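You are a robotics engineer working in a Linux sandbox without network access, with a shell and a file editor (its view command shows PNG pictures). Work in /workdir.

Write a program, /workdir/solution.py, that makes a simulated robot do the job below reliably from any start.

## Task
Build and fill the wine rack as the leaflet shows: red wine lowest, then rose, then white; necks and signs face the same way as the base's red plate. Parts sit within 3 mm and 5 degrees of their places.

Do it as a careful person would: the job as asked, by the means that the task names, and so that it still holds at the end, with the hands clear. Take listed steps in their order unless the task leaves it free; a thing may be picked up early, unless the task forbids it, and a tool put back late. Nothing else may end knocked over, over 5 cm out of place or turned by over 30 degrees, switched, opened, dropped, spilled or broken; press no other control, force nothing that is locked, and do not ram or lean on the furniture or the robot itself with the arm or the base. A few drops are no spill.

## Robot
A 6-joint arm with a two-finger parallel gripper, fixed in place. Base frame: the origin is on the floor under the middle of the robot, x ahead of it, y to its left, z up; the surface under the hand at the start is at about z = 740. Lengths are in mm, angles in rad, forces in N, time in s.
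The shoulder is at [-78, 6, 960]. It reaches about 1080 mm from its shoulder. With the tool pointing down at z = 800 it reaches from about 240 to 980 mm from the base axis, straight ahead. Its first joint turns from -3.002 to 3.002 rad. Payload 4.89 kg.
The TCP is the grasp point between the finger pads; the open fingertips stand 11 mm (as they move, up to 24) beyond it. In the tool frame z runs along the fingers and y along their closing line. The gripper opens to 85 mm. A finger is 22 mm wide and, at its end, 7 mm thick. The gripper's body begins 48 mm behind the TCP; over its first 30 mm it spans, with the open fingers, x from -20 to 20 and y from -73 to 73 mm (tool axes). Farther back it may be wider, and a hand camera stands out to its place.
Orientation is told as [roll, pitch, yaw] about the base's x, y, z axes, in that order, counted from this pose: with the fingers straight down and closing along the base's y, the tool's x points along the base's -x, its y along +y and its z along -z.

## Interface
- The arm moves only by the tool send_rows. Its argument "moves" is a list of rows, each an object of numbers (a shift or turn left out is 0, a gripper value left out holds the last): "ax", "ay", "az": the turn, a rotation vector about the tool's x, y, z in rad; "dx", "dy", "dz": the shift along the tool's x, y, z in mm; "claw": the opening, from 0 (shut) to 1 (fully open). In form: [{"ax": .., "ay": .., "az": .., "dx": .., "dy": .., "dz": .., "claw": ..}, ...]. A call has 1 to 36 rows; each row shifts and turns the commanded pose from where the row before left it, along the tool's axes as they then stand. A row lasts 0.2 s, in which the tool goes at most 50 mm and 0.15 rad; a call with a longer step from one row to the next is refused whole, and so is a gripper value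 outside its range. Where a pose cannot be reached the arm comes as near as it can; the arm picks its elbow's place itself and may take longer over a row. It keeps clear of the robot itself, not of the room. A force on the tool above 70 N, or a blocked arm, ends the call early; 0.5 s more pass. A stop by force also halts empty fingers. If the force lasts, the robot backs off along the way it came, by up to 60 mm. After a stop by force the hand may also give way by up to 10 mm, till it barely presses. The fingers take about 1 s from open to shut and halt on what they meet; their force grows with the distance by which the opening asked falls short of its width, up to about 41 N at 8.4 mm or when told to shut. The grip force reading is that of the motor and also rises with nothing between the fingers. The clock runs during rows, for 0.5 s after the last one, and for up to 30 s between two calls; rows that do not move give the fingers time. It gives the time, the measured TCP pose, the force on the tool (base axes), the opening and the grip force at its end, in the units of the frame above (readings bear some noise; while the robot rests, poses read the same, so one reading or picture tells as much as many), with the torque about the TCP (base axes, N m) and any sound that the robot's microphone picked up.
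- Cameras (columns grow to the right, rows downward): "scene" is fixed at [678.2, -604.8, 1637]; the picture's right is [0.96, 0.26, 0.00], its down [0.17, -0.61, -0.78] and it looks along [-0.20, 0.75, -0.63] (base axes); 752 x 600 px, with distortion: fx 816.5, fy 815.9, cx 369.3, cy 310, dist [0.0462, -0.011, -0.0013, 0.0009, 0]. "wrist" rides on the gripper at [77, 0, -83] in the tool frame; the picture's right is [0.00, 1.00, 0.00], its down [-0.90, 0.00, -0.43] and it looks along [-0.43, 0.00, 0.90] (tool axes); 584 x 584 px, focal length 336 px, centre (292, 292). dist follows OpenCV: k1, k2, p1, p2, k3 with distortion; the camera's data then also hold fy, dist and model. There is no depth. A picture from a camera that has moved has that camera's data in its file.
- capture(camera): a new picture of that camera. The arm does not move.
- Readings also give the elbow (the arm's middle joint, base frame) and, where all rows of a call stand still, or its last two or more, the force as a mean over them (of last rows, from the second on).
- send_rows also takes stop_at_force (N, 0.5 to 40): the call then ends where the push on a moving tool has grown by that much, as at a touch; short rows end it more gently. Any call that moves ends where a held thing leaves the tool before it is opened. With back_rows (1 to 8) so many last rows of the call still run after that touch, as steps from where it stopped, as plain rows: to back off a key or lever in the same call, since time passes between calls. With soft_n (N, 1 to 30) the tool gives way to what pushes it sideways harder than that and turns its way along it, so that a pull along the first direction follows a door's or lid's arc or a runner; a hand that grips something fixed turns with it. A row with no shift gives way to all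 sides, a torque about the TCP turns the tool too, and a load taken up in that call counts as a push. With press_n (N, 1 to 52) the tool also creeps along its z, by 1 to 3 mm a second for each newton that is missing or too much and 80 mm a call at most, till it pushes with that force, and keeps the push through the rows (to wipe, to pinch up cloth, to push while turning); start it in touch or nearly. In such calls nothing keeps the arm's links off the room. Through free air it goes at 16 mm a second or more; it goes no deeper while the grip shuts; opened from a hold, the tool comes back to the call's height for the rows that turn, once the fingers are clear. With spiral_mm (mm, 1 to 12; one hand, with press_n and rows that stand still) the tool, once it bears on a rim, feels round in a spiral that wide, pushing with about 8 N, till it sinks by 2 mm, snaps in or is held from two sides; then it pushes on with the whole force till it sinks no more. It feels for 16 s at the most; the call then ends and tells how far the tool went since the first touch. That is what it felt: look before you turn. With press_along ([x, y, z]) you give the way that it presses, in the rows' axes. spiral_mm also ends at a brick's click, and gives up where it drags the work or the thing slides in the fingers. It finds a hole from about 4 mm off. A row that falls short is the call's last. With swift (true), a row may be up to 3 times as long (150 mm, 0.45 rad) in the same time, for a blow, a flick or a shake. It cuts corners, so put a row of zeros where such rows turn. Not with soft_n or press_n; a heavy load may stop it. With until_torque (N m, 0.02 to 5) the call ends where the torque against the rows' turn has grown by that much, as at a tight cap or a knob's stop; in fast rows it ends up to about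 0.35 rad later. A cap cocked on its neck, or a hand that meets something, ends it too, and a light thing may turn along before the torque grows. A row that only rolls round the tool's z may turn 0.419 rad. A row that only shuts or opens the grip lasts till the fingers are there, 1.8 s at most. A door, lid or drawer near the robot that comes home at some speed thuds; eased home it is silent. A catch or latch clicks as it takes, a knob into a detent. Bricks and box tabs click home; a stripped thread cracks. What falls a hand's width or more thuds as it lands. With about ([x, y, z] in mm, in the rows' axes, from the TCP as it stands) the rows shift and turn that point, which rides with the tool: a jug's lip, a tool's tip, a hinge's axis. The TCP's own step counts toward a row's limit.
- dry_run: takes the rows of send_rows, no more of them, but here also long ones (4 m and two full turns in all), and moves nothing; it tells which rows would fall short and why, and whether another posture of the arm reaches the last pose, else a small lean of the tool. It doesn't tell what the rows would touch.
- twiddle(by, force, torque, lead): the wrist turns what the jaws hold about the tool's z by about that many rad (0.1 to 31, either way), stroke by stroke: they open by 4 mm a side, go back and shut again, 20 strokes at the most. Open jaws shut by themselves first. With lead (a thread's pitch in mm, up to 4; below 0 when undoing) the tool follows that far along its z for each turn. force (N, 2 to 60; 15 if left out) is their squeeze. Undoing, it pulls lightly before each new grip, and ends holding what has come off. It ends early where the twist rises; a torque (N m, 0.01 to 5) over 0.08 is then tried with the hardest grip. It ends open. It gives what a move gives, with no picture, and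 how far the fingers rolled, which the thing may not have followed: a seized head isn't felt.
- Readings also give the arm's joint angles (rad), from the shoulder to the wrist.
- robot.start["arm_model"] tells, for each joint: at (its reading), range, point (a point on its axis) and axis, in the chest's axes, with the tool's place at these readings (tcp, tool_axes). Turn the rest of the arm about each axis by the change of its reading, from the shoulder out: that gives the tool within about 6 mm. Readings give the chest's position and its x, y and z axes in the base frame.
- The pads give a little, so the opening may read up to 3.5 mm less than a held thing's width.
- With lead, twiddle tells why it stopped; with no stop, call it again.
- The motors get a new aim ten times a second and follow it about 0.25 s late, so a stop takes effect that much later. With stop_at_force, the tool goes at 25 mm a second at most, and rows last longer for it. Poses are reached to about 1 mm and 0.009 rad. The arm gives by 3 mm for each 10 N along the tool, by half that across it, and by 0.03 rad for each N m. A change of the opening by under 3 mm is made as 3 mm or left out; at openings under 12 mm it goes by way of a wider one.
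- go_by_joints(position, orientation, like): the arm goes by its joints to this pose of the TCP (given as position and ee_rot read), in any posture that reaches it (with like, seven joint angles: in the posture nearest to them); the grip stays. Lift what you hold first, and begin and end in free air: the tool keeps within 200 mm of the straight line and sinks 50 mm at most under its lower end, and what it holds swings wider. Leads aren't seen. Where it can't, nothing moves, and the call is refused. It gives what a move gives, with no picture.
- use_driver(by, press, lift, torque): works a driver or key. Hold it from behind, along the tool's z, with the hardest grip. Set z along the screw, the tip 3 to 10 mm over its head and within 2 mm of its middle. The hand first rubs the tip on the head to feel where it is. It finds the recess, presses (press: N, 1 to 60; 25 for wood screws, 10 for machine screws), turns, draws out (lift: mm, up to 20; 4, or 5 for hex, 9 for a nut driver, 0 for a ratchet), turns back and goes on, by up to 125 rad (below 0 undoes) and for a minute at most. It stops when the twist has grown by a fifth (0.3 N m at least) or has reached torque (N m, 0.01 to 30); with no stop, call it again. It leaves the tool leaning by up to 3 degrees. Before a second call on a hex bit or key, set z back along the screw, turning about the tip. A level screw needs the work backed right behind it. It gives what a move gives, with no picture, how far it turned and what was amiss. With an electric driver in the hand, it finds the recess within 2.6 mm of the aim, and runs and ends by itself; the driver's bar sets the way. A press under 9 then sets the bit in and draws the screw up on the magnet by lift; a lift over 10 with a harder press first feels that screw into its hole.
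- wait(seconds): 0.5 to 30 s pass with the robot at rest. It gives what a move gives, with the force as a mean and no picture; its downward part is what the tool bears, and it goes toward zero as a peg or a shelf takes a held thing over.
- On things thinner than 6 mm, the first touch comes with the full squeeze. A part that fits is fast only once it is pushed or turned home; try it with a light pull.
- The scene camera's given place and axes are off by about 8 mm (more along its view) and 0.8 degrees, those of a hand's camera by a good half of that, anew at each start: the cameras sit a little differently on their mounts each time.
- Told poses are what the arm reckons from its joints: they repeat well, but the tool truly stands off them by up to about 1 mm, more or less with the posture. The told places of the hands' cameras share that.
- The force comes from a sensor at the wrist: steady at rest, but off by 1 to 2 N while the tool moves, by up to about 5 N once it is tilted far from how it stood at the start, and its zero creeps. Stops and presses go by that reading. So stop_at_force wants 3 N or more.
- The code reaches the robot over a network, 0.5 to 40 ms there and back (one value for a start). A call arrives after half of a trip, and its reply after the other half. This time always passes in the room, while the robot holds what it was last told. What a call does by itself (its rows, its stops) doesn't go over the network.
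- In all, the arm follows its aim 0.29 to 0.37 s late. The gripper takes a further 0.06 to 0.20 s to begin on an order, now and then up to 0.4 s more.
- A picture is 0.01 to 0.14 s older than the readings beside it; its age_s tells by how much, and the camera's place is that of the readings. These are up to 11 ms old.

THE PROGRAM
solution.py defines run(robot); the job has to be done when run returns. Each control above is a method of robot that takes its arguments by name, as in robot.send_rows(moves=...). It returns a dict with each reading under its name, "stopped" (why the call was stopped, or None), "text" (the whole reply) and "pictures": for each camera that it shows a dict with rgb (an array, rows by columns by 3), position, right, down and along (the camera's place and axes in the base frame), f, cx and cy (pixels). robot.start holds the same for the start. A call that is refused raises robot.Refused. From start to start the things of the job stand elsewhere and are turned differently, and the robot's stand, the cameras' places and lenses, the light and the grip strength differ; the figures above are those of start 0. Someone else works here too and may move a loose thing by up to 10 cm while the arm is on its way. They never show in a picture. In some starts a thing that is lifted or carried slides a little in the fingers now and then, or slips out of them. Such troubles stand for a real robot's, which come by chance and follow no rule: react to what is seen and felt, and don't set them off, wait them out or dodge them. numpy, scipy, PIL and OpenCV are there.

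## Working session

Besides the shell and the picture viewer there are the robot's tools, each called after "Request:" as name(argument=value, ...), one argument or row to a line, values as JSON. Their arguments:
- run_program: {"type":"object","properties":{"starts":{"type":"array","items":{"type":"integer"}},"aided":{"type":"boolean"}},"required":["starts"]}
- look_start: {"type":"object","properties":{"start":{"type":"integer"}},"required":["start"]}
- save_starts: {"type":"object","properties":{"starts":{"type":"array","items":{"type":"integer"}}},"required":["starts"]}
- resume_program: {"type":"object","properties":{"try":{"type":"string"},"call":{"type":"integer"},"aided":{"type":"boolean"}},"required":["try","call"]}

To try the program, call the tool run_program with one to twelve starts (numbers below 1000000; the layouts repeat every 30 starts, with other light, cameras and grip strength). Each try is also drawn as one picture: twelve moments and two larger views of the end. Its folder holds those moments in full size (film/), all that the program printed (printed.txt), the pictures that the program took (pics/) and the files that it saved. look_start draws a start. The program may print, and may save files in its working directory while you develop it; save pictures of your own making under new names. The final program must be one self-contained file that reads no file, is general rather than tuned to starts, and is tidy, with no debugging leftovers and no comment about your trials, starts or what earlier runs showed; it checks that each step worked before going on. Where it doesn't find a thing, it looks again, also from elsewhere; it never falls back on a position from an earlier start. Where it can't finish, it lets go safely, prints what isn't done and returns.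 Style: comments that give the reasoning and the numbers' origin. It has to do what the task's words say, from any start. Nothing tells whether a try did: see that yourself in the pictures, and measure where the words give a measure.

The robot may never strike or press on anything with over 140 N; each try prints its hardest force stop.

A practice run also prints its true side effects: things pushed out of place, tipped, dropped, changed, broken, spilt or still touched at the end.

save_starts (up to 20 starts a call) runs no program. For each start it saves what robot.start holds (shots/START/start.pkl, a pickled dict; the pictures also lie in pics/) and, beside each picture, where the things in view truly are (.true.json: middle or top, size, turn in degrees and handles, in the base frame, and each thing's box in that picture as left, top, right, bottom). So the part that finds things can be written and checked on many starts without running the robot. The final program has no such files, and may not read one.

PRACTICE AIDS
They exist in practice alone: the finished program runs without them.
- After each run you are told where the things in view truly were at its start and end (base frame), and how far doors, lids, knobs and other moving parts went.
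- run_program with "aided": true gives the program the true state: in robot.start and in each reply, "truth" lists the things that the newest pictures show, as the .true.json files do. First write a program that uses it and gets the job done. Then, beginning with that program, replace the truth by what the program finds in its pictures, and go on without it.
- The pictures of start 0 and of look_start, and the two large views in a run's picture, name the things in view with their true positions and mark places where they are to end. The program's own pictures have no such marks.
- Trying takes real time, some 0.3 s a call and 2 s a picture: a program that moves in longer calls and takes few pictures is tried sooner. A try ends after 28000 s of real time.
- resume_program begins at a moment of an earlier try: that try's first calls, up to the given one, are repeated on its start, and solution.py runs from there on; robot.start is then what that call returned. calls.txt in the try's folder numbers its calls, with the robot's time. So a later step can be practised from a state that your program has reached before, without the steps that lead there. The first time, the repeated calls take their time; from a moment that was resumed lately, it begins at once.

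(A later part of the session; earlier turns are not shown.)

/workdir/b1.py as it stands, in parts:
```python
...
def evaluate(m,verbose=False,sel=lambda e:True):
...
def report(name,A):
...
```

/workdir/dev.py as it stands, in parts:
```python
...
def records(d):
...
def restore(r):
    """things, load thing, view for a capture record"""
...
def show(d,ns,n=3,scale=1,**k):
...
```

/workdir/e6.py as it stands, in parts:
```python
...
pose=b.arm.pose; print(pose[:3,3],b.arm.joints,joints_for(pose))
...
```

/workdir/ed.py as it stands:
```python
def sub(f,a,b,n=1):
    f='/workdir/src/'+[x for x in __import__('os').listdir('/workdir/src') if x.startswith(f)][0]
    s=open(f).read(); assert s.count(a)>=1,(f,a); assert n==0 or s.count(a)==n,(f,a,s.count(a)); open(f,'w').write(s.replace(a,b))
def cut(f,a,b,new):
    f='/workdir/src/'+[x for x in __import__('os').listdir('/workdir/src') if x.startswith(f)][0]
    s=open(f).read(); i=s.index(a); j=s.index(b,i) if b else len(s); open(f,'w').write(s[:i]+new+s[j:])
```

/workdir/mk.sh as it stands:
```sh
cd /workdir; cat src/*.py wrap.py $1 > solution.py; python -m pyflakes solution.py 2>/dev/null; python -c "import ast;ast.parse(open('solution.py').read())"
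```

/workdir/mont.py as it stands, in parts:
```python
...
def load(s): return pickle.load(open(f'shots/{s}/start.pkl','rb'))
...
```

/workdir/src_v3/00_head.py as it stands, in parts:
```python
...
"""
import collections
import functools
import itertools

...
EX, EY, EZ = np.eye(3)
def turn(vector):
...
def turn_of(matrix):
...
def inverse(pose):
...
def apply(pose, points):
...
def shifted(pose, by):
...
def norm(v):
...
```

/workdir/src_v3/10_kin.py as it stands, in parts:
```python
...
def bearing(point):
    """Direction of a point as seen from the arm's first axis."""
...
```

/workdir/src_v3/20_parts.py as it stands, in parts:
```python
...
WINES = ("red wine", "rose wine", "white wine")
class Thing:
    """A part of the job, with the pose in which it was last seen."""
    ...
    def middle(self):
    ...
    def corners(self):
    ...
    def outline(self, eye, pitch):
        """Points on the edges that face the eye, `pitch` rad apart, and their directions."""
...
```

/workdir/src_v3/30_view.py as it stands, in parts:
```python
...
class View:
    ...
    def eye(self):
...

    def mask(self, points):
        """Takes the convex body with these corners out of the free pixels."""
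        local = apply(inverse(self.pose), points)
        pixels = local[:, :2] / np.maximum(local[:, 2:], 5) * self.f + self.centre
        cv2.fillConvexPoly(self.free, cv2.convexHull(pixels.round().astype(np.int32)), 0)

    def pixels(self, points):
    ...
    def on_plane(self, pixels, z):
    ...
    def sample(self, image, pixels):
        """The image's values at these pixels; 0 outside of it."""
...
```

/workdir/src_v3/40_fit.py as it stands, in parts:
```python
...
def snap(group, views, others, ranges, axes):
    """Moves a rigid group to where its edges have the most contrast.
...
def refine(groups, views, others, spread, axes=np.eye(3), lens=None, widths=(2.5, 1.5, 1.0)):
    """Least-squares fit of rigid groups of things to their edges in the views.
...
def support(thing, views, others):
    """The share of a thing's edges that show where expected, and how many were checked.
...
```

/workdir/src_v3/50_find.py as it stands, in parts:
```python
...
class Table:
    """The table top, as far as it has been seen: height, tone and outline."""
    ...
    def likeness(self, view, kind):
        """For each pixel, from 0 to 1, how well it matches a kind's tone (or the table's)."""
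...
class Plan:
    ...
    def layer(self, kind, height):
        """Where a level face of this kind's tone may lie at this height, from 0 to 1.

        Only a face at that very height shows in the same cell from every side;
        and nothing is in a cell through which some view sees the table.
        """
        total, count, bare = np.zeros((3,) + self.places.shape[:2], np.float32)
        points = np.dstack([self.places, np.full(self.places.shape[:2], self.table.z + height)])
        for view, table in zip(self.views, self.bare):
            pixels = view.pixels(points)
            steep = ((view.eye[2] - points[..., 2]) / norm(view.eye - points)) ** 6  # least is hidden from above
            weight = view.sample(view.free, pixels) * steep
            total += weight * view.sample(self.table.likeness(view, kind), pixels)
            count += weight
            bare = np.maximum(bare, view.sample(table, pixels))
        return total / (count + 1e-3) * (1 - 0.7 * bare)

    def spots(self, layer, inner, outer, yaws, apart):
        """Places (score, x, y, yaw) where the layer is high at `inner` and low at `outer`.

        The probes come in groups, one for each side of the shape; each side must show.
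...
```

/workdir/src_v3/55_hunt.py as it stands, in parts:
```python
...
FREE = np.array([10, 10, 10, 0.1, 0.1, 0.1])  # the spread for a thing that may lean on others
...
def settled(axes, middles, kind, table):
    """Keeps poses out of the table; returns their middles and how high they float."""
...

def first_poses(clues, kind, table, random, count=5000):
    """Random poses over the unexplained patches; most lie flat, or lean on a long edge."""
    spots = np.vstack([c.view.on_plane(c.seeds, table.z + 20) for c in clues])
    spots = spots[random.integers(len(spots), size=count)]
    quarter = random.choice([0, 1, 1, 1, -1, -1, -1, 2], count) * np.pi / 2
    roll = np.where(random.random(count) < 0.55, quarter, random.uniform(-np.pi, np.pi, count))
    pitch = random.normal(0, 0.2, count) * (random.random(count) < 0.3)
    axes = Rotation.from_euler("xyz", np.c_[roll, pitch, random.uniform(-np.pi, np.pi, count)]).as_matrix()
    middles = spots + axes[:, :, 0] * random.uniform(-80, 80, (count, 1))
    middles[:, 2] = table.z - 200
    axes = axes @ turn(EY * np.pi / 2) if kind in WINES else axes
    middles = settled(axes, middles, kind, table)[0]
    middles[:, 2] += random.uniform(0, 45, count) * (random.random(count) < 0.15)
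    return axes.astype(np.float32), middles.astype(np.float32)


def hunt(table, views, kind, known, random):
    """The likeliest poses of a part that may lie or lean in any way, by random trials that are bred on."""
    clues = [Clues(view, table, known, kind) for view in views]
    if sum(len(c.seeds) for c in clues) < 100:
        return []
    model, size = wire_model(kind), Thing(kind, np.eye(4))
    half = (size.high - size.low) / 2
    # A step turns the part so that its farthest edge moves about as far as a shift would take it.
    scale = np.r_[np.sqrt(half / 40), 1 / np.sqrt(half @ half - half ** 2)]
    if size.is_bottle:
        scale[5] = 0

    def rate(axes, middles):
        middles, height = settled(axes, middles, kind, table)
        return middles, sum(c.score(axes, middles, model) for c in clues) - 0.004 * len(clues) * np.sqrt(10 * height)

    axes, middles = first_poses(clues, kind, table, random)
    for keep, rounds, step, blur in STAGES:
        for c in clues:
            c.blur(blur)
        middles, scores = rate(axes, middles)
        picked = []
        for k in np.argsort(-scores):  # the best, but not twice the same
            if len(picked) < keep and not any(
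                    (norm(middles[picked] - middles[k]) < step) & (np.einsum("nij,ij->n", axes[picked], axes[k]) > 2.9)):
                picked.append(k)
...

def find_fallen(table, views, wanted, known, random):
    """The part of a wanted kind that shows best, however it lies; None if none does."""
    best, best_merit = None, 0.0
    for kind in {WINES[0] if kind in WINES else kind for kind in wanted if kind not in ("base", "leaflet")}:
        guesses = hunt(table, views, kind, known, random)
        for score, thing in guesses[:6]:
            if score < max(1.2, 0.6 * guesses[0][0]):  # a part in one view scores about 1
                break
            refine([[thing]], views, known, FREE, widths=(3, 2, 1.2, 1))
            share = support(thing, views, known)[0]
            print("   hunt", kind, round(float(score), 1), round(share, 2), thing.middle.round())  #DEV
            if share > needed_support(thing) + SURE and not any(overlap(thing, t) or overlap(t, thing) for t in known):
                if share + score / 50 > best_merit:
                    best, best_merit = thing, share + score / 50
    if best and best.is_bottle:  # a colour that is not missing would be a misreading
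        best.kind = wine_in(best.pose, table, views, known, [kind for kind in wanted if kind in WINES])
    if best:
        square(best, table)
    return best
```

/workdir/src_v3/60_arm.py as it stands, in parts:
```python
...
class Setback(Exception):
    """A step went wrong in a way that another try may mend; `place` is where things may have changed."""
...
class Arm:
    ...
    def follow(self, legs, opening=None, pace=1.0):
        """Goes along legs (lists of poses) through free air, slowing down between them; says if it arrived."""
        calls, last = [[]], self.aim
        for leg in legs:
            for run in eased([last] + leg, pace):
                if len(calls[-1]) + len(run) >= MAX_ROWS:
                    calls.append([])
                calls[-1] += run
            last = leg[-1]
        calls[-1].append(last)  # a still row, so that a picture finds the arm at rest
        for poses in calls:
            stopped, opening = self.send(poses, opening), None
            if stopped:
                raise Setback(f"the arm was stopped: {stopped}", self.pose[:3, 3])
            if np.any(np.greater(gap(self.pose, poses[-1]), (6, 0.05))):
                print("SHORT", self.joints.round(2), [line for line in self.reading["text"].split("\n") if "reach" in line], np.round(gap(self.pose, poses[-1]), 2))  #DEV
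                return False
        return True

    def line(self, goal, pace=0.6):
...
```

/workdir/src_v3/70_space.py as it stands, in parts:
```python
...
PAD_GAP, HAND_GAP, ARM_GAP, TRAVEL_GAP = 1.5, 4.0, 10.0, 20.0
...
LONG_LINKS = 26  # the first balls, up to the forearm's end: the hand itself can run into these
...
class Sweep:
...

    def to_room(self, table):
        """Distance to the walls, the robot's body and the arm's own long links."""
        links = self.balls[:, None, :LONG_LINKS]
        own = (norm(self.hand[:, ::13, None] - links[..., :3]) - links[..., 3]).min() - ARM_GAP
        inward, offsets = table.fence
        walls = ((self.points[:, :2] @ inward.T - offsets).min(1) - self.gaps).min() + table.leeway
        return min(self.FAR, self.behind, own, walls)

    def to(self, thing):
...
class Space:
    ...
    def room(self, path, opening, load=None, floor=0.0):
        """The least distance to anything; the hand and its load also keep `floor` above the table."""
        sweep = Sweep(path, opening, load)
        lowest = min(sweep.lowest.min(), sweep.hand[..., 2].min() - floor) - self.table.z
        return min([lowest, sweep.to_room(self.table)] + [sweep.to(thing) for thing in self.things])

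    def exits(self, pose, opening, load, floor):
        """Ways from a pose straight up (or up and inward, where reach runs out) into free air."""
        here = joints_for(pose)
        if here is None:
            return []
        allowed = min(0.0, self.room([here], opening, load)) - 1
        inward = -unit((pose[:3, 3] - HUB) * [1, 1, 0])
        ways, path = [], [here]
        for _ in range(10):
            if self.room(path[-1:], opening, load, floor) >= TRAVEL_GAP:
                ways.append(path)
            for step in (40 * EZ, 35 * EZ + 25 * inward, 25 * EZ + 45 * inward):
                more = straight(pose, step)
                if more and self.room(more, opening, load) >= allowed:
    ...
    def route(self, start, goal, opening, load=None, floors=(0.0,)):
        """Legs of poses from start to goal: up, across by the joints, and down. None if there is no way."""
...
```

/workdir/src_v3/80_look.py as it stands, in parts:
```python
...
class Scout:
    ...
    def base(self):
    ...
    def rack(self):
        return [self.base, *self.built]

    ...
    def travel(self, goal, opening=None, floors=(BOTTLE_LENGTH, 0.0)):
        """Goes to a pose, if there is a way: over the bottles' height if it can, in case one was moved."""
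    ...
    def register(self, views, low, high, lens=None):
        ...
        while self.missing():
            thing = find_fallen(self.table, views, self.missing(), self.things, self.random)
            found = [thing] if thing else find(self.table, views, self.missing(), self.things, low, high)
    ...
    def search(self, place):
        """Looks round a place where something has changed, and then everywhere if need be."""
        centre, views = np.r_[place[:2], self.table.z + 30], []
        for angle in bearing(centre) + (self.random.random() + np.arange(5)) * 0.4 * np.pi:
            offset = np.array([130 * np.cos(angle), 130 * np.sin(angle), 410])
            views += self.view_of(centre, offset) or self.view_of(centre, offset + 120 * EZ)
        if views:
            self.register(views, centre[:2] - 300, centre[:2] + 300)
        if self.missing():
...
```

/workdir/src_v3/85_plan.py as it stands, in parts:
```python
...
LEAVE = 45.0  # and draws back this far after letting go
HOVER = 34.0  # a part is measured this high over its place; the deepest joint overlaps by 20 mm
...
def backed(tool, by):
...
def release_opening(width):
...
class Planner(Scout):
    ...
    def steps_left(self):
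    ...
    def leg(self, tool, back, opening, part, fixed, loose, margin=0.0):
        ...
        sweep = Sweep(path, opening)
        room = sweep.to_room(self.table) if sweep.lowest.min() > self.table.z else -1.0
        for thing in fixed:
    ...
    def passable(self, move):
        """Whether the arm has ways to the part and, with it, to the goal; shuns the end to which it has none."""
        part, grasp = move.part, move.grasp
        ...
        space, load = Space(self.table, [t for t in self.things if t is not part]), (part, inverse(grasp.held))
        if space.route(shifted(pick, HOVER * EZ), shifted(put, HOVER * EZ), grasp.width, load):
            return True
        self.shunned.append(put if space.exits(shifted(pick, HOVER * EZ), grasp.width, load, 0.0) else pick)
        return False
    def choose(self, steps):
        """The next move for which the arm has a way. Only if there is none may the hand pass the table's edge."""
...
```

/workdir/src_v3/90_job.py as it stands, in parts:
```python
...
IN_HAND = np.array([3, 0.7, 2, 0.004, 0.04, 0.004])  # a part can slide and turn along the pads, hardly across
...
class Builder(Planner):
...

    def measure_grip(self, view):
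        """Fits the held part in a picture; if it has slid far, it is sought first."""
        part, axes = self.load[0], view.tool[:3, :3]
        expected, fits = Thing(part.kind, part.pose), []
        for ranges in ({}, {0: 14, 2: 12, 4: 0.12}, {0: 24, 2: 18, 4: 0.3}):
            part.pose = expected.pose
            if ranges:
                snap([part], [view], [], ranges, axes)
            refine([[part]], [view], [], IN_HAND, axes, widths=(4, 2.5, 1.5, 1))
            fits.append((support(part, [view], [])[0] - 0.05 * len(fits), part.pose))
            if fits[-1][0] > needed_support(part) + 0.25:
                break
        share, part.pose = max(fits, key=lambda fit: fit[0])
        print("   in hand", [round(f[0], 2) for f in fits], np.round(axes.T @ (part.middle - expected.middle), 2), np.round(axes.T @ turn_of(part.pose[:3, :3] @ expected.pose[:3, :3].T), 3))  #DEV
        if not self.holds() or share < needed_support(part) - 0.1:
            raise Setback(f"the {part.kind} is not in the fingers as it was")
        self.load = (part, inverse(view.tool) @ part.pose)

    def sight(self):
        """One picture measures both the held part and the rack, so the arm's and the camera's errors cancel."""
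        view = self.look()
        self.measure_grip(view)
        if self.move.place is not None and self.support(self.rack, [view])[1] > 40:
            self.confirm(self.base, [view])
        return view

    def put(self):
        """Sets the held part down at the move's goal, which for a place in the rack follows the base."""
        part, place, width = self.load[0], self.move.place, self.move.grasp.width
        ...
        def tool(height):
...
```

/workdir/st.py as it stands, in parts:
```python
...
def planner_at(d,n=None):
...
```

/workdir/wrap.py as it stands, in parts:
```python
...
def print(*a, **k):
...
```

```bash
cd /workdir && cat > p1.py <<'E'
from ed import *
sub('70','''    def to_room(self, table):
        """Distance to the walls, the robot's body and the arm's own long links."""
        links = self.balls[:, None, :LONG_LINKS]
        own = (norm(self.hand[:, ::13, None] - links[..., :3]) - links[..., 3]).min() - ARM_GAP
        inward, offsets = table.fence
        walls = ((self.points[:, :2] @ inward.T - offsets).min(1) - self.gaps).min() + table.leeway
        return min(self.FAR, self.behind, own, walls)
''','''    def to_robot(self):
        """Distance to the robot's body and the arm's own long links."""
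        links = self.balls[:, None, :LONG_LINKS]
        return min(self.behind, (norm(self.hand[:, ::13, None] - links[..., :3]) - links[..., 3]).min() - ARM_GAP)

    def to_walls(self, table):
        inward, offsets = table.fence
        return min(self.FAR, ((self.points[:, :2] @ inward.T - offsets).min(1) - self.gaps).min() + table.leeway)
''')
sub('70','''        """The least distance to anything; the hand and its load also keep `floor` above the table."""
''','''        """The least distance to anything; the hand and its load also keep `floor` above the table.

        The robot's own place is not in doubt, so it needs no further gap for travel.
        """
''')
sub('70','''        return min([lowest, sweep.to_room(self.table)] + [sweep.to(thing) for thing in self.things])''',
'''        robot = sweep.to_robot()
        return min([lowest, sweep.to_walls(self.table), robot + TRAVEL_GAP * (robot > 0)]
                   + [sweep.to(thing) for thing in self.things])''')
sub('70','''"""Ways from a pose straight up (or up and inward, where reach runs out) into free air."""''','''"""Ways from a pose into free air: straight up, or slanting where reach or room runs out."""''')
sub('70','(40 * EZ, 35 * EZ + 25 * inward, 25 * EZ + 45 * inward)','(40 * EZ, 35 * EZ + 25 * inward, 25 * EZ + 45 * inward, 30 * EZ - 30 * inward)')
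sub('85','room = sweep.to_room(self.table) if sweep.lowest.min() > self.table.z else -1.0','room = min(sweep.to_walls(self.table), sweep.to_robot() - 4) if sweep.lowest.min() > self.table.z else -1.0')
sub('85','''        """Whether the arm has ways to the part and, with it, to the goal; shuns the end to which it has none."""''','''        """Whether the arm has ways to the part, with it to the goal, and away; shuns the end at which it has none."""''')
sub('85','''        if space.route(shifted(pick, HOVER * EZ), shifted(put, HOVER * EZ), grasp.width, load):
            return True
''','''        if (space.route(shifted(pick, HOVER * EZ), shifted(put, HOVER * EZ), grasp.width, load)
                and space.exits(backed(put, LEAVE), release_opening(grasp.width), None, 0.0)):
            return True
''')
# in-hand fit
sub('30','''    def mask(self, points):''','''    def over_palm(self):
        """The picture with all of it free down to the palm: a held bottle lies before the fingers."""
        view = copy.copy(self)
        view.free = np.pad(np.ones(np.subtract(self.free.shape, 4), np.uint8), 2)
        view.free[int(self.pixels(apply(self.tool, (20, 0, -52)))[1]):] = 0
        return view

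    def mask(self, points):''')
sub('00','import collections\n','import collections\nimport copy\n')
cut('90','    def measure_grip','    def sight','''    def measure_grip(self, view):
        """Fits the held part in a picture; if it has slid far, it is sought first.

        A bottle's label can pass for its foot, so the search also starts from further along it.
        """
        part, axes = self.load[0], view.tool[:3, :3]
        expected, fits = Thing(part.kind, part.pose), []
        along, widths, slides = expected.pose[:3, 2], (4, 2.5, 1.5, 1), [0]
        if part.is_bottle:
            view, widths, slides = view.over_palm(), (6, *widths), [0, -18, 18, -36, 36]
        for slid, ranges in [(0, {})] + [(s, {0: 13, 2: 12, 4: 0.12}) for s in slides] + [(0, {0: 24, 2: 18, 4: 0.3})]:
            part.pose = shifted(expected.pose, slid * along)
            if ranges:
                snap([part], [view], [], ranges, axes)
            refine([[part]], [view], [], IN_HAND, axes, widths=widths)
            fits.append((support(part, [view], [])[0] - 0.05 * bool(ranges), part.pose))
            if fits[-1][0] > 0.82:
                break
        share, part.pose = max(fits, key=lambda fit: fit[0])
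        slid = (part.middle - expected.middle) @ along
        if part.is_bottle and abs(slid) < 3:  # along itself, the fit is no better than the one before
            part.pose = shifted(part.pose, -0.5 * slid * along)
        print("   in hand", [round(f[0], 2) for f in fits], np.round(axes.T @ (part.middle - expected.middle), 2), np.round(axes.T @ turn_of(part.pose[:3, :3] @ expected.pose[:3, :3].T), 3))  #DEV
        if not self.holds() or share < (0.56 if part.is_bottle else 0.47):  # right fits have 0.7 or more
            raise Setback(f"the {part.kind} is not in the fingers as it was")
        self.load = (part, inverse(view.tool) @ part.pose)

''')
E
python p1.py && sh mk.sh && cat > b5.py <<'E'
from b1 import *
class B(Builder):
    def __init__(s): pass
    def holds(s): return True
def m(v,part):
    b=B(); b.load=(part,None)
    try: b.measure_grip(v)
    except Setback: print('rej'); return 0
    return support(part,[v.over_palm()],[])[0]
A=evaluate(m); report('new',A)
E
python b5.py 2>&1 | tail -12; python e6.py 2>&1 | tail -1; cat dev.py | head -30; timeout 200 python -c "
from st import *
b=planner_at('runs/023_start160'); t0=time.time(); m=b.choose(b.steps_left()); print(time.time()-t0,m.cost,m.part.kind)"
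```

```text
   in hand [0.95] [ 0.12 -0.06 -1.26] [-0.    -0.001  0.001]
   in hand [0.94] [-0.22 -0.   -0.3 ] [ 0.    -0.001 -0.   ]
   in hand [0.98] [-0.32  0.31  0.85] [-0.    -0.012  0.006]
   in hand [1.0] [-0.17 -0.02 -0.02] [-0.    -0.001  0.   ]
new
  all    128 x -0.16±0.51( 3.2) y  0.28±0.60(22.3) z  0.40±0.56( 4.1) tilt -0.05±1.37(10.9) share [0.73 0.83 0.95]
  g0      42 x -0.12±0.39( 1.5) y  0.16±0.39( 1.5) z  0.58±0.43( 4.1) tilt -0.26±0.62( 4.0) share [0.73 0.79 0.98]
  g.4     32 x -0.32±0.52( 1.7) y  0.20±0.68( 1.2) z  0.20±0.37( 1.5) tilt  0.00±1.97( 5.7) share [0.75 0.8  0.92]
  g1.2    47 x  0.11±0.56( 3.2) y  0.44±0.56(22.3) z  0.22±0.58( 2.8) tilt  0.18±1.97(10.9) share [0.82 0.87 0.95]
  g2       7 x -0.35±0.29( 1.3) y  0.75±0.54( 1.1) z  0.34±1.21( 2.5) tilt -0.71±2.48( 3.3) share [0.85 0.87 0.91]
  red     44 x -0.16±0.65( 1.7) y  0.37±0.56( 1.8) z  0.37±0.78( 1.7) tilt -0.32±1.21( 5.4) share [0.82 0.88 0.96]
  clear   84 x -0.16±0.43( 3.2) y  0.25±0.61(22.3) z  0.40±0.46( 4.1) tilt  0.07±1.26(10.9) share [0.73 0.8  0.94]
AttributeError: 'Sweep' object has no attribute 'to_room'. Did you mean: 'to_robot'?
import pickle,glob,time,sys
exec(''.join(open(f).read() for f in sorted(glob.glob('/workdir/src/*.py'))))
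np.set_printoptions(precision=3,suppress=True,linewidth=200,legacy="1.25")
from tr import truth
NAMES={'rack base':'base','dark neck rail':'dark rail','oak bottle rail':'oak rail','pale side board':'side board','red wine quarter bottle':'red wine','rose wine quarter bottle':'rose wine','white wine quarter bottle':'white wine','price sign':'red sign'}
def true_things(s):
    return [Thing(NAMES[t['name']],level_frame(*t['centre'][:2],740,np.radians(t['yaw']))) for t in truth(s%30)]
def survey_views(d):
    lens=Lens(); return lens,[View(c,r['gripper_width'],lens) for c,r in pickle.load(open(d+'/shots.pkl','rb'))]
def draw(v,things,scale=2,others=None,mask=True,gain=1.3):
    im=cv2.resize(np.clip(v.rgb[:,:,::-1]*gain,0,255).astype('u1'),None,fx=scale,fy=scale,interpolation=cv2.INTER_CUBIC)
    for t in things:
        P,D=t.outline(v.eye,3/v.f)
        if not len(P): continue
        ok=v.sees(P,[o for o in (others or things) if o is not t],0)&~t.hides(v.eye,P+unit(v.eye-P)*1.5,-.3)
        for p in (v.pixels(P[ok])+.5)*scale-.5: cv2.circle(im,(int(p[0]*16),int(p[1]*16)),10,(255,255,0),-1,cv2.LINE_AA,4)
    if mask:
        cs,_=cv2.findContours(cv2.resize(v.free,None,fx=scale,fy=scale,interpolation=cv2.INTER_NEAREST),cv2.RETR_LIST,cv2.CHAIN_APPROX_NONE); cv2.drawContours(im,cs,-1,(0,0,255),1)
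    return im
def grid(ims,n,name='v/a.png'):
    ims=ims+[ims[0]*0]*(-len(ims)%n)
    cv2.imwrite(name,np.vstack([np.hstack(ims[i:i+n]) for i in range(0,len(ims),n)]))
def records(d):
    f=open(d+'/rec.pkl','rb'); out={}
    while True:
        try: r=pickle.load(f)
        except EOFError: return out
        out[r['n']]=r
def restore(r):
    """things, load thing, view for a capture record"""
1.275163173675537 3.4368142564520694 red wine
```

```bash
cd /workdir && grep -n "" runs/023_start133/log.txt | awk -F: '$1>0' | sed -n '/# 40[0-9]/,$p' | cut -c1-150 | grep -v "locate\|hunt" | head -70; cat cases.py h1.py | head -70; sed -n 30,60p dev.py
```

```text
482:  # 405
484:   anchor [-0.43  0.35 -0.  ] 3
486:   sits white wine False [0. 0. 0.] 0.0
487:The white wine does not sit well.
489:   sits dark rail True [-0.54  0.45 -0.  ] 0.001
491:   sits oak rail True [-0.84  0.22 -0.  ] 0.0
492: == 14 white wine True t 876 cost 0.84 0 [-0.  1. -0.]
493:  # 407
495:Setback: the white wine is not where it was.
496:   at 14 [ 456.  564. 1152.] 62.9
497:  # 409
498:  # 411
499:  # 413
500:  # 415
501:  # 417
504:   sits dark rail True [-0.47  0.4   0.  ] 0.001
506:   sits oak rail True [-0.74  0.16 -0.  ] 0.001
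510:  # 419
511:  # 421
512:  # 423
513:  # 425
514:  # 427
515:  # 429
516:  # 431
517:  # 433
518:  # 435
519:  # 437
520:  # 439
521:  # 441
522:  # 443
523:  # 445
524:  # 447
525:  # 449
526:  # 451
529:   sits dark rail True [-0.58  0.34  0.  ] 0.0
531:   sits oak rail True [-0.77  0.12 -0.  ] 0.0
542:  # 453
543:  # 455
544:  # 457
545:  # 459
546:  # 461
547:  # 463
548:  # 465
549:  # 467
550:  # 469
551:  # 471
552:  # 473
553:  # 475
554:  # 477
555:  # 479
556:  # 481
557:  # 483
558:  # 485
559:  # 487
560:  # 489
563:   sits dark rail True [-0.58  0.28  0.  ] 0.001
565:   sits oak rail True [-0.76  0.09 -0.  ] 0.0
578: == 14 white wine True t 1018 cost 8.82 1.2 [ 0.  1. -0.]
579:  # 491
581:  # 493
583:   gripped None 51.6 26.7 [-3.7 -0.4  1.2] [0.863 0.008]
584:SHORT [0.92 0.36 1.88 2.95 2.05 2.91] [] [7.31 0.02]
585:SHORT [0.91 0.36 1.89 2.95 2.04 2.9 ] [] [6.33 0.02]
586:Setback: there is no way to set the white wine down.
587:   at 14 [ 451.  544. 1010.] 51.6
588:Setback: there is no room to set the white wine down.
589:   at 14 [ 451.  544. 1010.] 51.6
590:  # 503 stopped: stopped in row 16: the force on the tool changed by as much as was asked; the commanded pose now lies on the row's line, as far a
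591:  # 507
592:  # 509
from dev import *
import re
def cases():
    for d in sorted(glob.glob('runs/01[67]_start*')):
        R=records(d)
        for l in open(d+'/log.txt'):
            m=re.match(r'drop (.*?) (\d+) (\d+) (\d+) \[(.*)\]',l)
            if not m: continue
            ns=[n for n in range(int(m[3])+1,int(m[4])+1) if R[n]['name']=='capture']
            st=R[ns[0]]['state']; T=Table(740.,np.array([300.,300.])); T.outline(st['hull']); T.tone=st['tone']
            vs=[restore(R[n])[2] for n in ns]; things=restore(R[ns[0]])[0]
            yield dict(name=d[9:]+' '+m[1],kind=m[1],views=vs,things=things,table=T,place=np.array(m[5].split(),float),dir=d,n=ns)
if __name__=='__main__':
    ims=[]
    for c in cases():
        v=c['views'][0]; im=np.clip(v.rgb[:440,40:540,::-1]*1.3,0,255).astype('u1').copy(); cv2.putText(im,c['name'],(5,25),0,.7,(255,255,255),2); ims.append(im); print(c['name'],len(c['views']))
    grid(ims,4)
from cases import *
def prep(c):
    """drop the things that are gone, as register would"""
    known=list(c['things']); gone=[c['kind']]
    for t in list(known):
        if t.kind=='leaflet' or norm(t.middle[:2]-c['place'][:2])>260: continue
        s,n=support(t,c['views'],known)
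        if n>60 and s<.6:
            P=t.pose; refine([[t]],c['views'],known,ON_TABLE,widths=(4,2.5,1.5,1)); s2=support(t,c['views'],known)[0]
            print('   ',t.kind,round(s,2),round(s2,2),np.round(gap(P,t.pose),2))
            if s2<needed_support(t): known.remove(t); gone.append(t.kind)
    return known,gone
if __name__=='__main__':
    ims=[]; rnd=np.random.default_rng(int(sys.argv[1]))
    for c in cases():
        if len(sys.argv)>2 and not re.search(sys.argv[2],c['name']): continue
        known,gone=prep(c); new=[]
        for kind in gone:
            t0=time.time(); H=hunt(c['table'],c['views'],kind,known,rnd); t1=time.time(); out=[]
            for sc,t in H[:4]:
                P=t.pose; refine([[t]],c['views'],known+[t],FREE,widths=(3,2,1.2,1)); out.append((support(t,c['views'],known+[t])[0],sc,t,gap(P,t.pose)[0]))
            if not out: print(c['name'],'none'); continue
            s,sc,t,_=max(out,key=lambda o:o[0]); known.append(t); new.append(t)
            print(c['name'],'|',kind,' '.join(f'{o[1]:.1f}/{o[0]:.2f}' for o in out),t.middle.round(),t.pose[2,:3].round(2),f'low {t.corners()[:,2].min()-740:.1f} {t1-t0:.1f}s',flush=True)
        im=draw(c['views'][0],new,1,known,False)[:440,40:540].copy(); cv2.putText(im,c['name'],(5,25),0,.7,(255,255,255),2); ims.append(im)
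    grid(ims,4)
    """things, load thing, view for a capture record"""
    st=r['state']; lens=Lens(); lens.offset,lens.doubt=st['lens']
    p=dict(r['picture']); p['rgb']=cv2.imdecode(p['rgb'],1); v=View(p,r['opening'],lens)
    things=[Thing(k,P) for k,P,b,f in st['things']]
    held=st['load'] and Thing(st['load'][0],v.tool@st['load'][1])
    return things,held,v
def show(d,ns,n=3,scale=1,**k):
    R=records(d); ims=[]
    for i in ns:
        things,held,v=restore(R[i]); im=draw(v,things+([held] if held else []),scale,**k); cv2.putText(im,str(i),(5,25),0,.8,(255,255,255),2); ims.append(im)
    grid(ims,n)
def survey_of(d,first=True):
    """views of the first survey, table"""
    R=records(d); caps=[n for n in R if R[n]['name']=='capture']; lens=Lens(); vs=[]
    for n in caps:
        if R[n]['state']['things']: st=R[n]['state']; break
        p=dict(R[n]['picture']); p['rgb']=cv2.imdecode(p['rgb'],1); vs.append(View(p,R[n]['opening'],lens))
    lens.offset,lens.doubt=st['lens']; T=Table(740.,np.array([300.,300.]))
    for v in vs: v.mask_hand(); T.learn(v)
    return T,vs,[Thing(k,P) for k,P,b,f in st['things']]
```

```bash
cd /workdir && python -c "
from dev import *
show('runs/023_start133',[405,409,411,413,415,417],3,1,mask=False)"; sed -n '500,510p;530,542p' runs/023_start133/log.txt
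```

```text
  # 415
  # 417
   locate base 15 0.78 4170.0 [0.401 0.001]
   locate dark rail 1 0.88 1016.0 [0.089 0.001]
   sits dark rail True [-0.47  0.4   0.  ] 0.001
   locate oak rail 1 0.86 747.0 [0.116 0.001]
   sits oak rail True [-0.74  0.16 -0.  ] 0.001
   locate red sign 1 1.0 448.0 [0.332 0.001]
   locate black sign 1 0.91 315.0 [0.093 0.   ]
   locate white wine 1 0.29 791.0 [6.84  0.004]
  # 419
   locate oak rail 1 0.74 894.0 [0.059 0.   ]
   sits oak rail True [-0.77  0.12 -0.  ] 0.0
   locate leaflet 1 0.78 1037.0 [0.215 0.   ]
   locate side board 1 0.93 581.0 [0.236 0.002]
   locate side board 1 0.95 393.0 [0.065 0.001]
   locate red sign 1 0.95 859.0 [0.255 0.001]
   locate white wine 1 0.85 207.0 [0.302 0.002]
   locate black sign 1 0.91 1022.0 [0.314 0.   ]
   hunt red wine 1.3 0.28 [616. 802. 761.]
   hunt red wine 1.2 0.31 [616. 803. 761.]
   hunt red wine 1.2 0.28 [617. 803. 761.]
   hunt red wine 1.2 0.28 [616. 803. 761.]
  # 453
```

View /workdir/v/a.png

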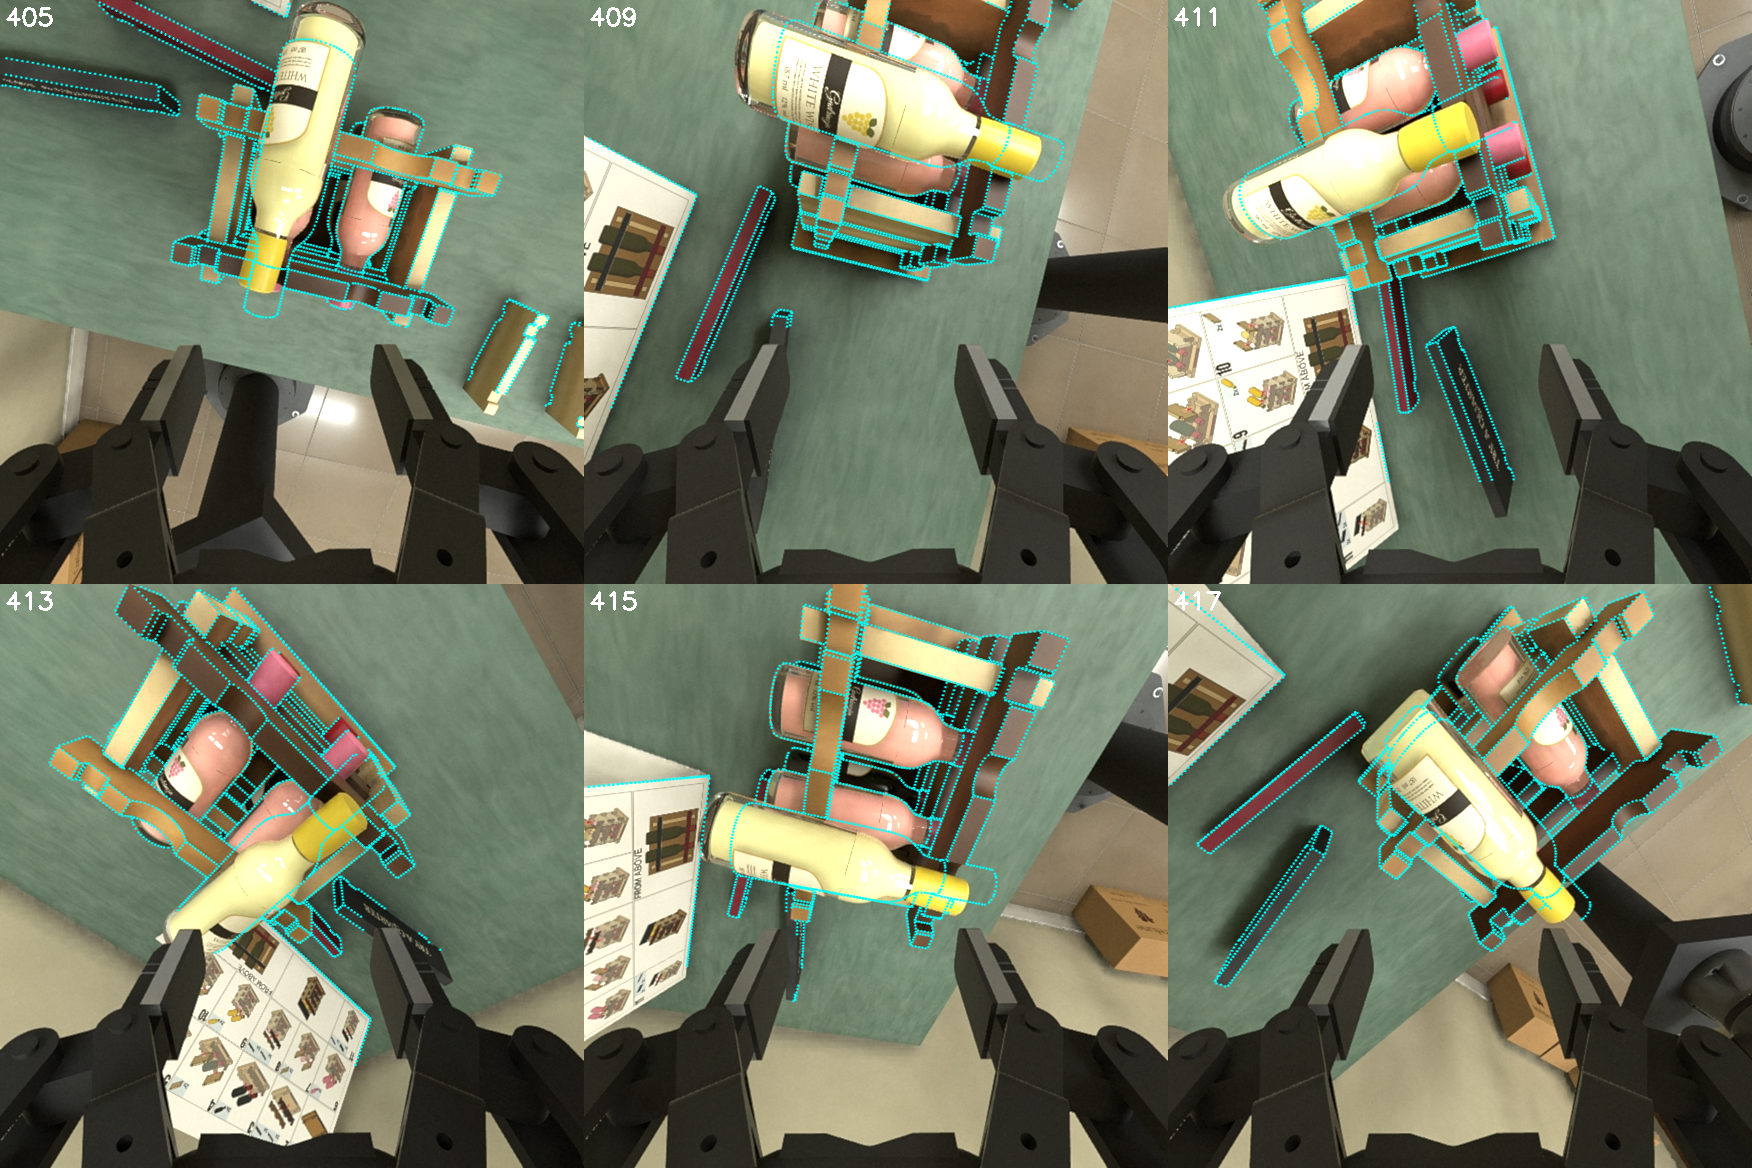

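```bash
cd /workdir && cat > p2.py <<'E'
from ed import *
cut('55','def first_poses','def hunt','''def above(rack, points):
    """Which points lie over the rack's base."""
    if not rack:
        return np.zeros(len(points), bool)
    return np.all(np.abs(apply(inverse(rack[0].pose), points)[:, :2]) < rack[0].high[:2] + 25, 1)


def first_poses(clues, kind, table, rack, random, count=5000):
    """Random poses over the unexplained patches, on the table or on the rack; most lie flat, or lean on a long edge."""
    def spots_at(heights):
        return np.vstack([c.view.on_plane(c.seeds, heights(len(c.seeds))) for c in clues])

    spots = random.choice(spots_at(lambda n: table.z + 20), count)
    if rack:
        top = max(thing.corners()[:, 2].max() for thing in rack)
        high = np.vstack([spots_at(lambda n: top + random.uniform(-45, 45, n)) for _ in range(4)])
        high = high[above(rack, high)]
        spots = np.vstack([spots, random.choice(high, count // 2)]) if len(high) else spots
    total = len(spots)
    quarter = random.choice([0, 1, 1, 1, -1, -1, -1, 2], total) * np.pi / 2
    roll = np.where(random.random(total) < 0.55, quarter, random.uniform(-np.pi, np.pi, total))
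    pitch = random.normal(0, 0.2, total) * (random.random(total) < 0.3)
    axes = Rotation.from_euler("xyz", np.c_[roll, pitch, random.uniform(-np.pi, np.pi, total)]).as_matrix()
    middles = spots + axes[:, :, 0] * random.uniform(-80, 80, (total, 1))
    middles[:count, 2] = table.z - 200
    axes = axes @ turn(EY * np.pi / 2) if kind in WINES else axes
    middles = settled(axes, middles, kind, table)[0]
    middles[:count, 2] += random.uniform(0, 45, count) * (random.random(count) < 0.15)
    return axes.astype(np.float32), middles.astype(np.float32)


''')
sub('55','def hunt(table, views, kind, known, random):','def hunt(table, views, kind, known, rack, random):')
sub('55','''        middles, height = settled(axes, middles, kind, table)
''','''        middles, height = settled(axes, middles, kind, table)
        height[above(rack, middles)] = 0
''')
sub('55','first_poses(clues, kind, table, random)\n','first_poses(clues, kind, table, rack, random)\n')
sub('55','def find_fallen(table, views, wanted, known, random):','def find_fallen(table, views, wanted, known, rack, random):')
sub('55','hunt(table, views, kind, known, random)\n','hunt(table, views, kind, known, rack, random)\n')
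sub('80','self.things, self.random)','self.things, self.rack, self.random)')
sub('80','''        return [self.base, *self.built]''','''        return [self.base, *self.built] if self.base else []''')
E
python p2.py && cat > h4.py <<'E'
from dev import *
R=records('runs/023_start133'); ns=[409,411,413,415,417]
st=R[419]['state']; T=Table(740.,np.array([300.,300.])); T.outline(st['hull']); T.tone=st['tone']
vs=[restore(R[n])[2] for n in ns]; things=restore(R[419])[0]
rack=[t for t in things if t.kind=='base']+[t for t,s in zip(things,st['things']) if s[2] is not None]
for seed in range(4):
    t0=time.time(); t=find_fallen(T,vs,{'white wine':1},things,rack,np.random.default_rng(seed)); print(t and (t.middle,t.level),time.time()-t0)
E
python h4.py
```

```text
   hunt red wine 1.7 0.43 [459. 560. 971.]
   hunt red wine 1.7 0.42 [459. 560. 971.]
   hunt red wine 1.7 0.79 [465. 565. 970.]
   hunt red wine 1.6 0.81 [465. 565. 970.]
   hunt red wine 1.6 0.42 [459. 560. 971.]
   hunt red wine 1.6 0.43 [459. 560. 971.]
(array([465.175, 565.283, 969.997]), False) 2.945408344268799
   hunt red wine 1.7 0.43 [459. 560. 971.]
   hunt red wine 1.7 0.65 [464. 565. 969.]
   hunt red wine 1.7 0.78 [465. 566. 971.]
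   hunt red wine 1.7 0.35 [460. 562. 969.]
   hunt red wine 1.7 0.42 [459. 560. 971.]
   hunt red wine 1.6 0.81 [465. 565. 970.]
(array([465.17 , 565.227, 969.877]), False) 2.9841461181640625
   hunt red wine 1.7 0.66 [464. 565. 969.]
   hunt red wine 1.7 0.82 [465. 565. 970.]
   hunt red wine 1.7 0.42 [459. 560. 971.]
   hunt red wine 1.7 0.78 [465. 566. 971.]
   hunt red wine 1.6 0.34 [460. 561. 969.]
   hunt red wine 1.3 0.39 [460. 560. 968.]
(array([465.142, 565.252, 969.816]), False) 2.8192105293273926
   hunt red wine 1.7 0.82 [465. 565. 970.]
   hunt red wine 1.7 0.34 [460. 562. 969.]
   hunt red wine 1.7 0.82 [465. 565. 970.]
   hunt red wine 1.7 0.42 [459. 560. 971.]
   hunt red wine 1.7 0.78 [465. 566. 971.]
   hunt red wine 1.6 0.77 [465. 566. 971.]
(array([465.161, 565.225, 969.834]), False) 2.8771212100982666
```

```bash
cd /workdir && cat > p3.py <<'E'
from ed import *
sub('55','''            if score < max(1.2, 0.6 * guesses[0][0]):  # a part in one view scores about 1
                break
            refine([[thing]], views, known, FREE, widths=(3, 2, 1.2, 1))
''','''            if score < max(0.8, 0.6 * guesses[0][0]):  # a part in one view scores about 1
                break
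            if thing.is_bottle:  # its long contour would hold it at any place along itself
                refine([[thing]], views, known, FREE, widths=(3, 2))
                snap([thing], views, known, {2: 14}, thing.pose[:3, :3])
            refine([[thing]], views, known, FREE, widths=(3, 2, 1.2, 1))
''')
sub('80','''        centre, views = np.r_[place[:2], self.table.z + 30], []
        for angle in bearing(centre) + (self.random.random() + np.arange(5)) * 0.4 * np.pi:
            offset = np.array([130 * np.cos(angle), 130 * np.sin(angle), 410])
''','''        centre, views = np.r_[place[:2], self.table.z + 30], []
        if above(self.rack, centre[None])[0]:  # both the rack's top and the table beside it have to show
            centre[2] = max(thing.middle[2] for thing in self.rack) / 2 + centre[2] / 2
        for angle in bearing(centre) + (self.random.random() + np.arange(5)) * 0.4 * np.pi:
            offset = np.array([130 * np.cos(angle), 130 * np.sin(angle), 410])
''')
sub('60','''                return False
        return True
''','''                if "out of reach" in self.reading["text"]:
                    return False
                raise Setback("something holds the arm back", self.pose[:3, 3])
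        return True
''')
E
python p3.py; python h4.py | grep -v hunt; cat q7.py; grep -h SHORT runs/02*/log.txt runs/01[89]*/log.txt | cut -c1-260 | head -20
```

```text
(array([465.177, 565.267, 969.973]), False) 3.430490493774414
(array([465.177, 565.223, 969.873]), False) 3.4828507900238037
(array([465.172, 565.226, 969.873]), False) 3.617724895477295
(array([465.17 , 565.222, 969.858]), False) 3.5210907459259033
import tracemalloc,dev,functools
src=open('q6.py').read()
import fake
def watch(obj,name):
    f=getattr(obj,name)
    def g(*a,**k):
        c=tracemalloc.get_traced_memory()[0]; tracemalloc.reset_peak(); r=f(*a,**k); p=tracemalloc.get_traced_memory()[1]
        if p-c>25e6: print('   ',name,round(c/1e6),'+',round((p-c)/1e6))
        return r
    setattr(obj,name,g)
for o,n in((dev.Plan,'layer'),(dev.Plan,'spots'),(dev.Plan,'__init__'),(dev,'refine'),(dev,'support')): watch(o,n)
tracemalloc.start(); exec(src)
SHORT [ 0.85  0.53  1.7   2.23  1.61 -1.64] [] [8.13 0.  ]
SHORT [0.94 1.   1.19 2.84 2.29 0.72] [] [9.05 0.01]
SHORT [0.92 0.36 1.88 2.95 2.05 2.91] [] [7.31 0.02]
SHORT [0.91 0.36 1.89 2.95 2.04 2.9 ] [] [6.33 0.02]
```

```bash
cd /workdir && cat q3.py; timeout 500 python q3.py 'runs/02*' | cut -c1-300 | tail -30
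```

```text
from dev import *
import re,os
for d in sorted(glob.glob(sys.argv[1] if len(sys.argv)>1 else 'runs/*')):
    if not os.path.exists(d+'/rec.pkl'): continue
    try: R=records(d)
    except Exception as e: print(d,'unreadable'); continue
    kinds={}
    for n,r in R.items():
        if r['name']=='capture': continue
        for l in r['reading'].get('text','').split('\n'):
            if re.match(r'(clock|position|ee_rot|contact_force|ft_torque|gripper_width|grasp_force|joint angles|elbow|joints allow|chest|hardest press|mean)',l) or 'force on the tool changed' in l: continue
            kinds.setdefault(re.sub(r'[-\d.]+','#',l)[:110],[]).append(n)
    print(d,{k:v[:6] for k,v in kinds.items()})
runs/022_start124 {}
runs/022_start126 {}
runs/022_start127 {'the forearm leant on something, up to # N': [431, 432, 433]}
runs/022_start132 {}
runs/022_start133 {'stopped in row #: the held thing left the tool; the commanded pose is now the measured one': [65]}
runs/022_start136 {'the forearm leant on something, up to # N': [315, 316]}
runs/022_start138 {'the forearm leant on something, up to # N': [214, 215, 216]}
runs/022_start149 {'stopped in row #: the held thing left the tool; the commanded pose is now the measured one': [289]}
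runs/023_start133 {'stopped in row #: the held thing left the tool; the commanded pose is now the measured one': [44, 609], 'heard: thud': [502]}
runs/023_start138 {'heard: thud': [347], 'stopped in row #: the held thing left the tool; the commanded pose is now the measured one': [347]}
runs/023_start160 {}
runs/023_start161 {'stopped in row #: the held thing left the tool; the commanded pose is now the measured one': [422]}
runs/023_start162 {'heard: thud': [174], 'stopped in row #: the held thing left the tool; the commanded pose is now the measured one': [174]}
runs/023_start164 {}
runs/023_start165 {}
runs/023_start167 {}
runs/023_start169 {}
runs/023_start170 {}
runs/023_start171 {}
runs/023_start172 {'stopped in row #: the held thing left the tool; the commanded pose is now the measured one': [96]}
```

```bash
cd /workdir && cat > p4.py <<'E'
from ed import *
sub('60','''                if "out of reach" in self.reading["text"]:
                    return False
                raise Setback("something holds the arm back", self.pose[:3, 3])
''','''                if norm(self.force) > 12:  # a bottle weighs 4 N, and the sensor is off by up to 5
                    raise Setback("something holds the arm back", self.pose[:3, 3])
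                return False
''')
cut('50','        total, count, bare = np.zeros((3,)','    def spots','''        total, count, bare = np.zeros((3,) + self.places.shape[:2], np.float32)
        points = np.dstack([self.places, np.full(self.places.shape[:2], self.table.z + height)])
        for view, table in zip(self.views, self.bare):
            near = tuple(slice(max(int(k - 900 / self.cell), 0), max(int(k + 900 / self.cell), 0))
                         for k in ((view.eye[:2] - self.low) / self.cell)[::-1])
            pixels = view.pixels(points[near])
            steep = ((view.eye[2] - points[0, 0, 2]) / norm(view.eye - points[near])) ** 6  # least is hidden from above
            weight = view.sample(view.free, pixels) * steep
            total[near] += weight * view.sample(self.table.likeness(view, kind), pixels)
            count[near] += weight
            bare[near] = np.maximum(bare[near], view.sample(table, pixels))
        return total / (count + 1e-3) * (1 - 0.7 * bare)

''')
E
python q6.py runs/023_start164 2>&1 | tail -5; cat q6.py
```

```text
   marks base None None
   marks red sign None 2.3837876319885254
   marks black sign None 3.4306282997131348
reg 464 MB 24
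{}
from fake import *
import resource,faulthandler; faulthandler.enable()
def mem(t): print(t,resource.getrusage(resource.RUSAGE_SELF).ru_maxrss//1024,'MB',round(time.process_time()),flush=True)
d=sys.argv[1]; R=records(d); mem('loaded')
s=pickle.load(open('shots/%d/start.pkl'%(int(d.split('start')[1])%30),'rb')); b=Builder(Fake(s))
vs=[]
for n in R:
    if R[n]['name']!='capture': continue
    if R[n]['state']['things']: st=R[n]['state']; break
    p=dict(R[n]['picture']); p['rgb']=cv2.imdecode(p['rgb'],1); vs.append(View(p,R[n]['opening'],b.lens)); st=R[n]['state']
del R
b.table=Table(740.,np.array([300.,300.]))
for v in vs: b.table.learn(v)
print(len(vs),b.table.hull.min(0),b.table.hull.max(0)); mem('views')
calibrate_by_features(b.lens,vs); mem('cal'); b.lens.doubt=3.
for v in vs: v.mask_hand()
b.register(vs,b.table.hull.min(0)-60,b.table.hull.max(0)+60,b.lens); mem('reg'); print(b.missing())
```

```bash
cd /workdir && python - <<'E'
s=open('p4.py').read()
s=s[:s.index("cut('50'")]+'''
sub('50',"""            values = padded.ravel()[index[:, None, None, None] + cells @ [1, padded.shape[1]]].mean(-1)
            sides = values[:, 0] - values[:, 1]
            score = (sides.mean(1) + sides.min(1)) / 2
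""","""            high, low = [[sum(padded[index + step] for step in side) / len(side) for side in ring]
                         for ring in cells @ [1, width]]
            sides = np.subtract(high, low)
            score = (sides.mean(0) + sides.min(0)) / 2
""")
sub('50',"""        padded = np.pad(layer, pad)
""","""        padded, width = np.pad(layer, pad).ravel(), layer.shape[1] + 2 * pad
""")
sub('50',"index = (centres + pad) @ [padded.shape[1], 1]","index = (centres + pad) @ [width, 1]")
'''
open('p4.py','w').write(s)
E
python p4.py; python q7.py runs/023_start164 2>&1 | grep -v marks| awk '!s[$1 $4]++' | tail -22; tail -3 runs/023_start164/calls.txt; cat runs/023_start164/printed.txt
```

```text
loaded 102 MB 1
18 [-200.049 -103.624] [1243.454 1321.554]
views 212 MB 1
cal 281 MB 3
    __init__ 102 + 47
    __init__ 136 + 39
    layer 163 + 78
    layer 163 + 29
    spots 166 + 33
reg 377 MB 22
{}
34 45.3 s capture
35 47.6 s send_rows
36 47.6 s capture
```

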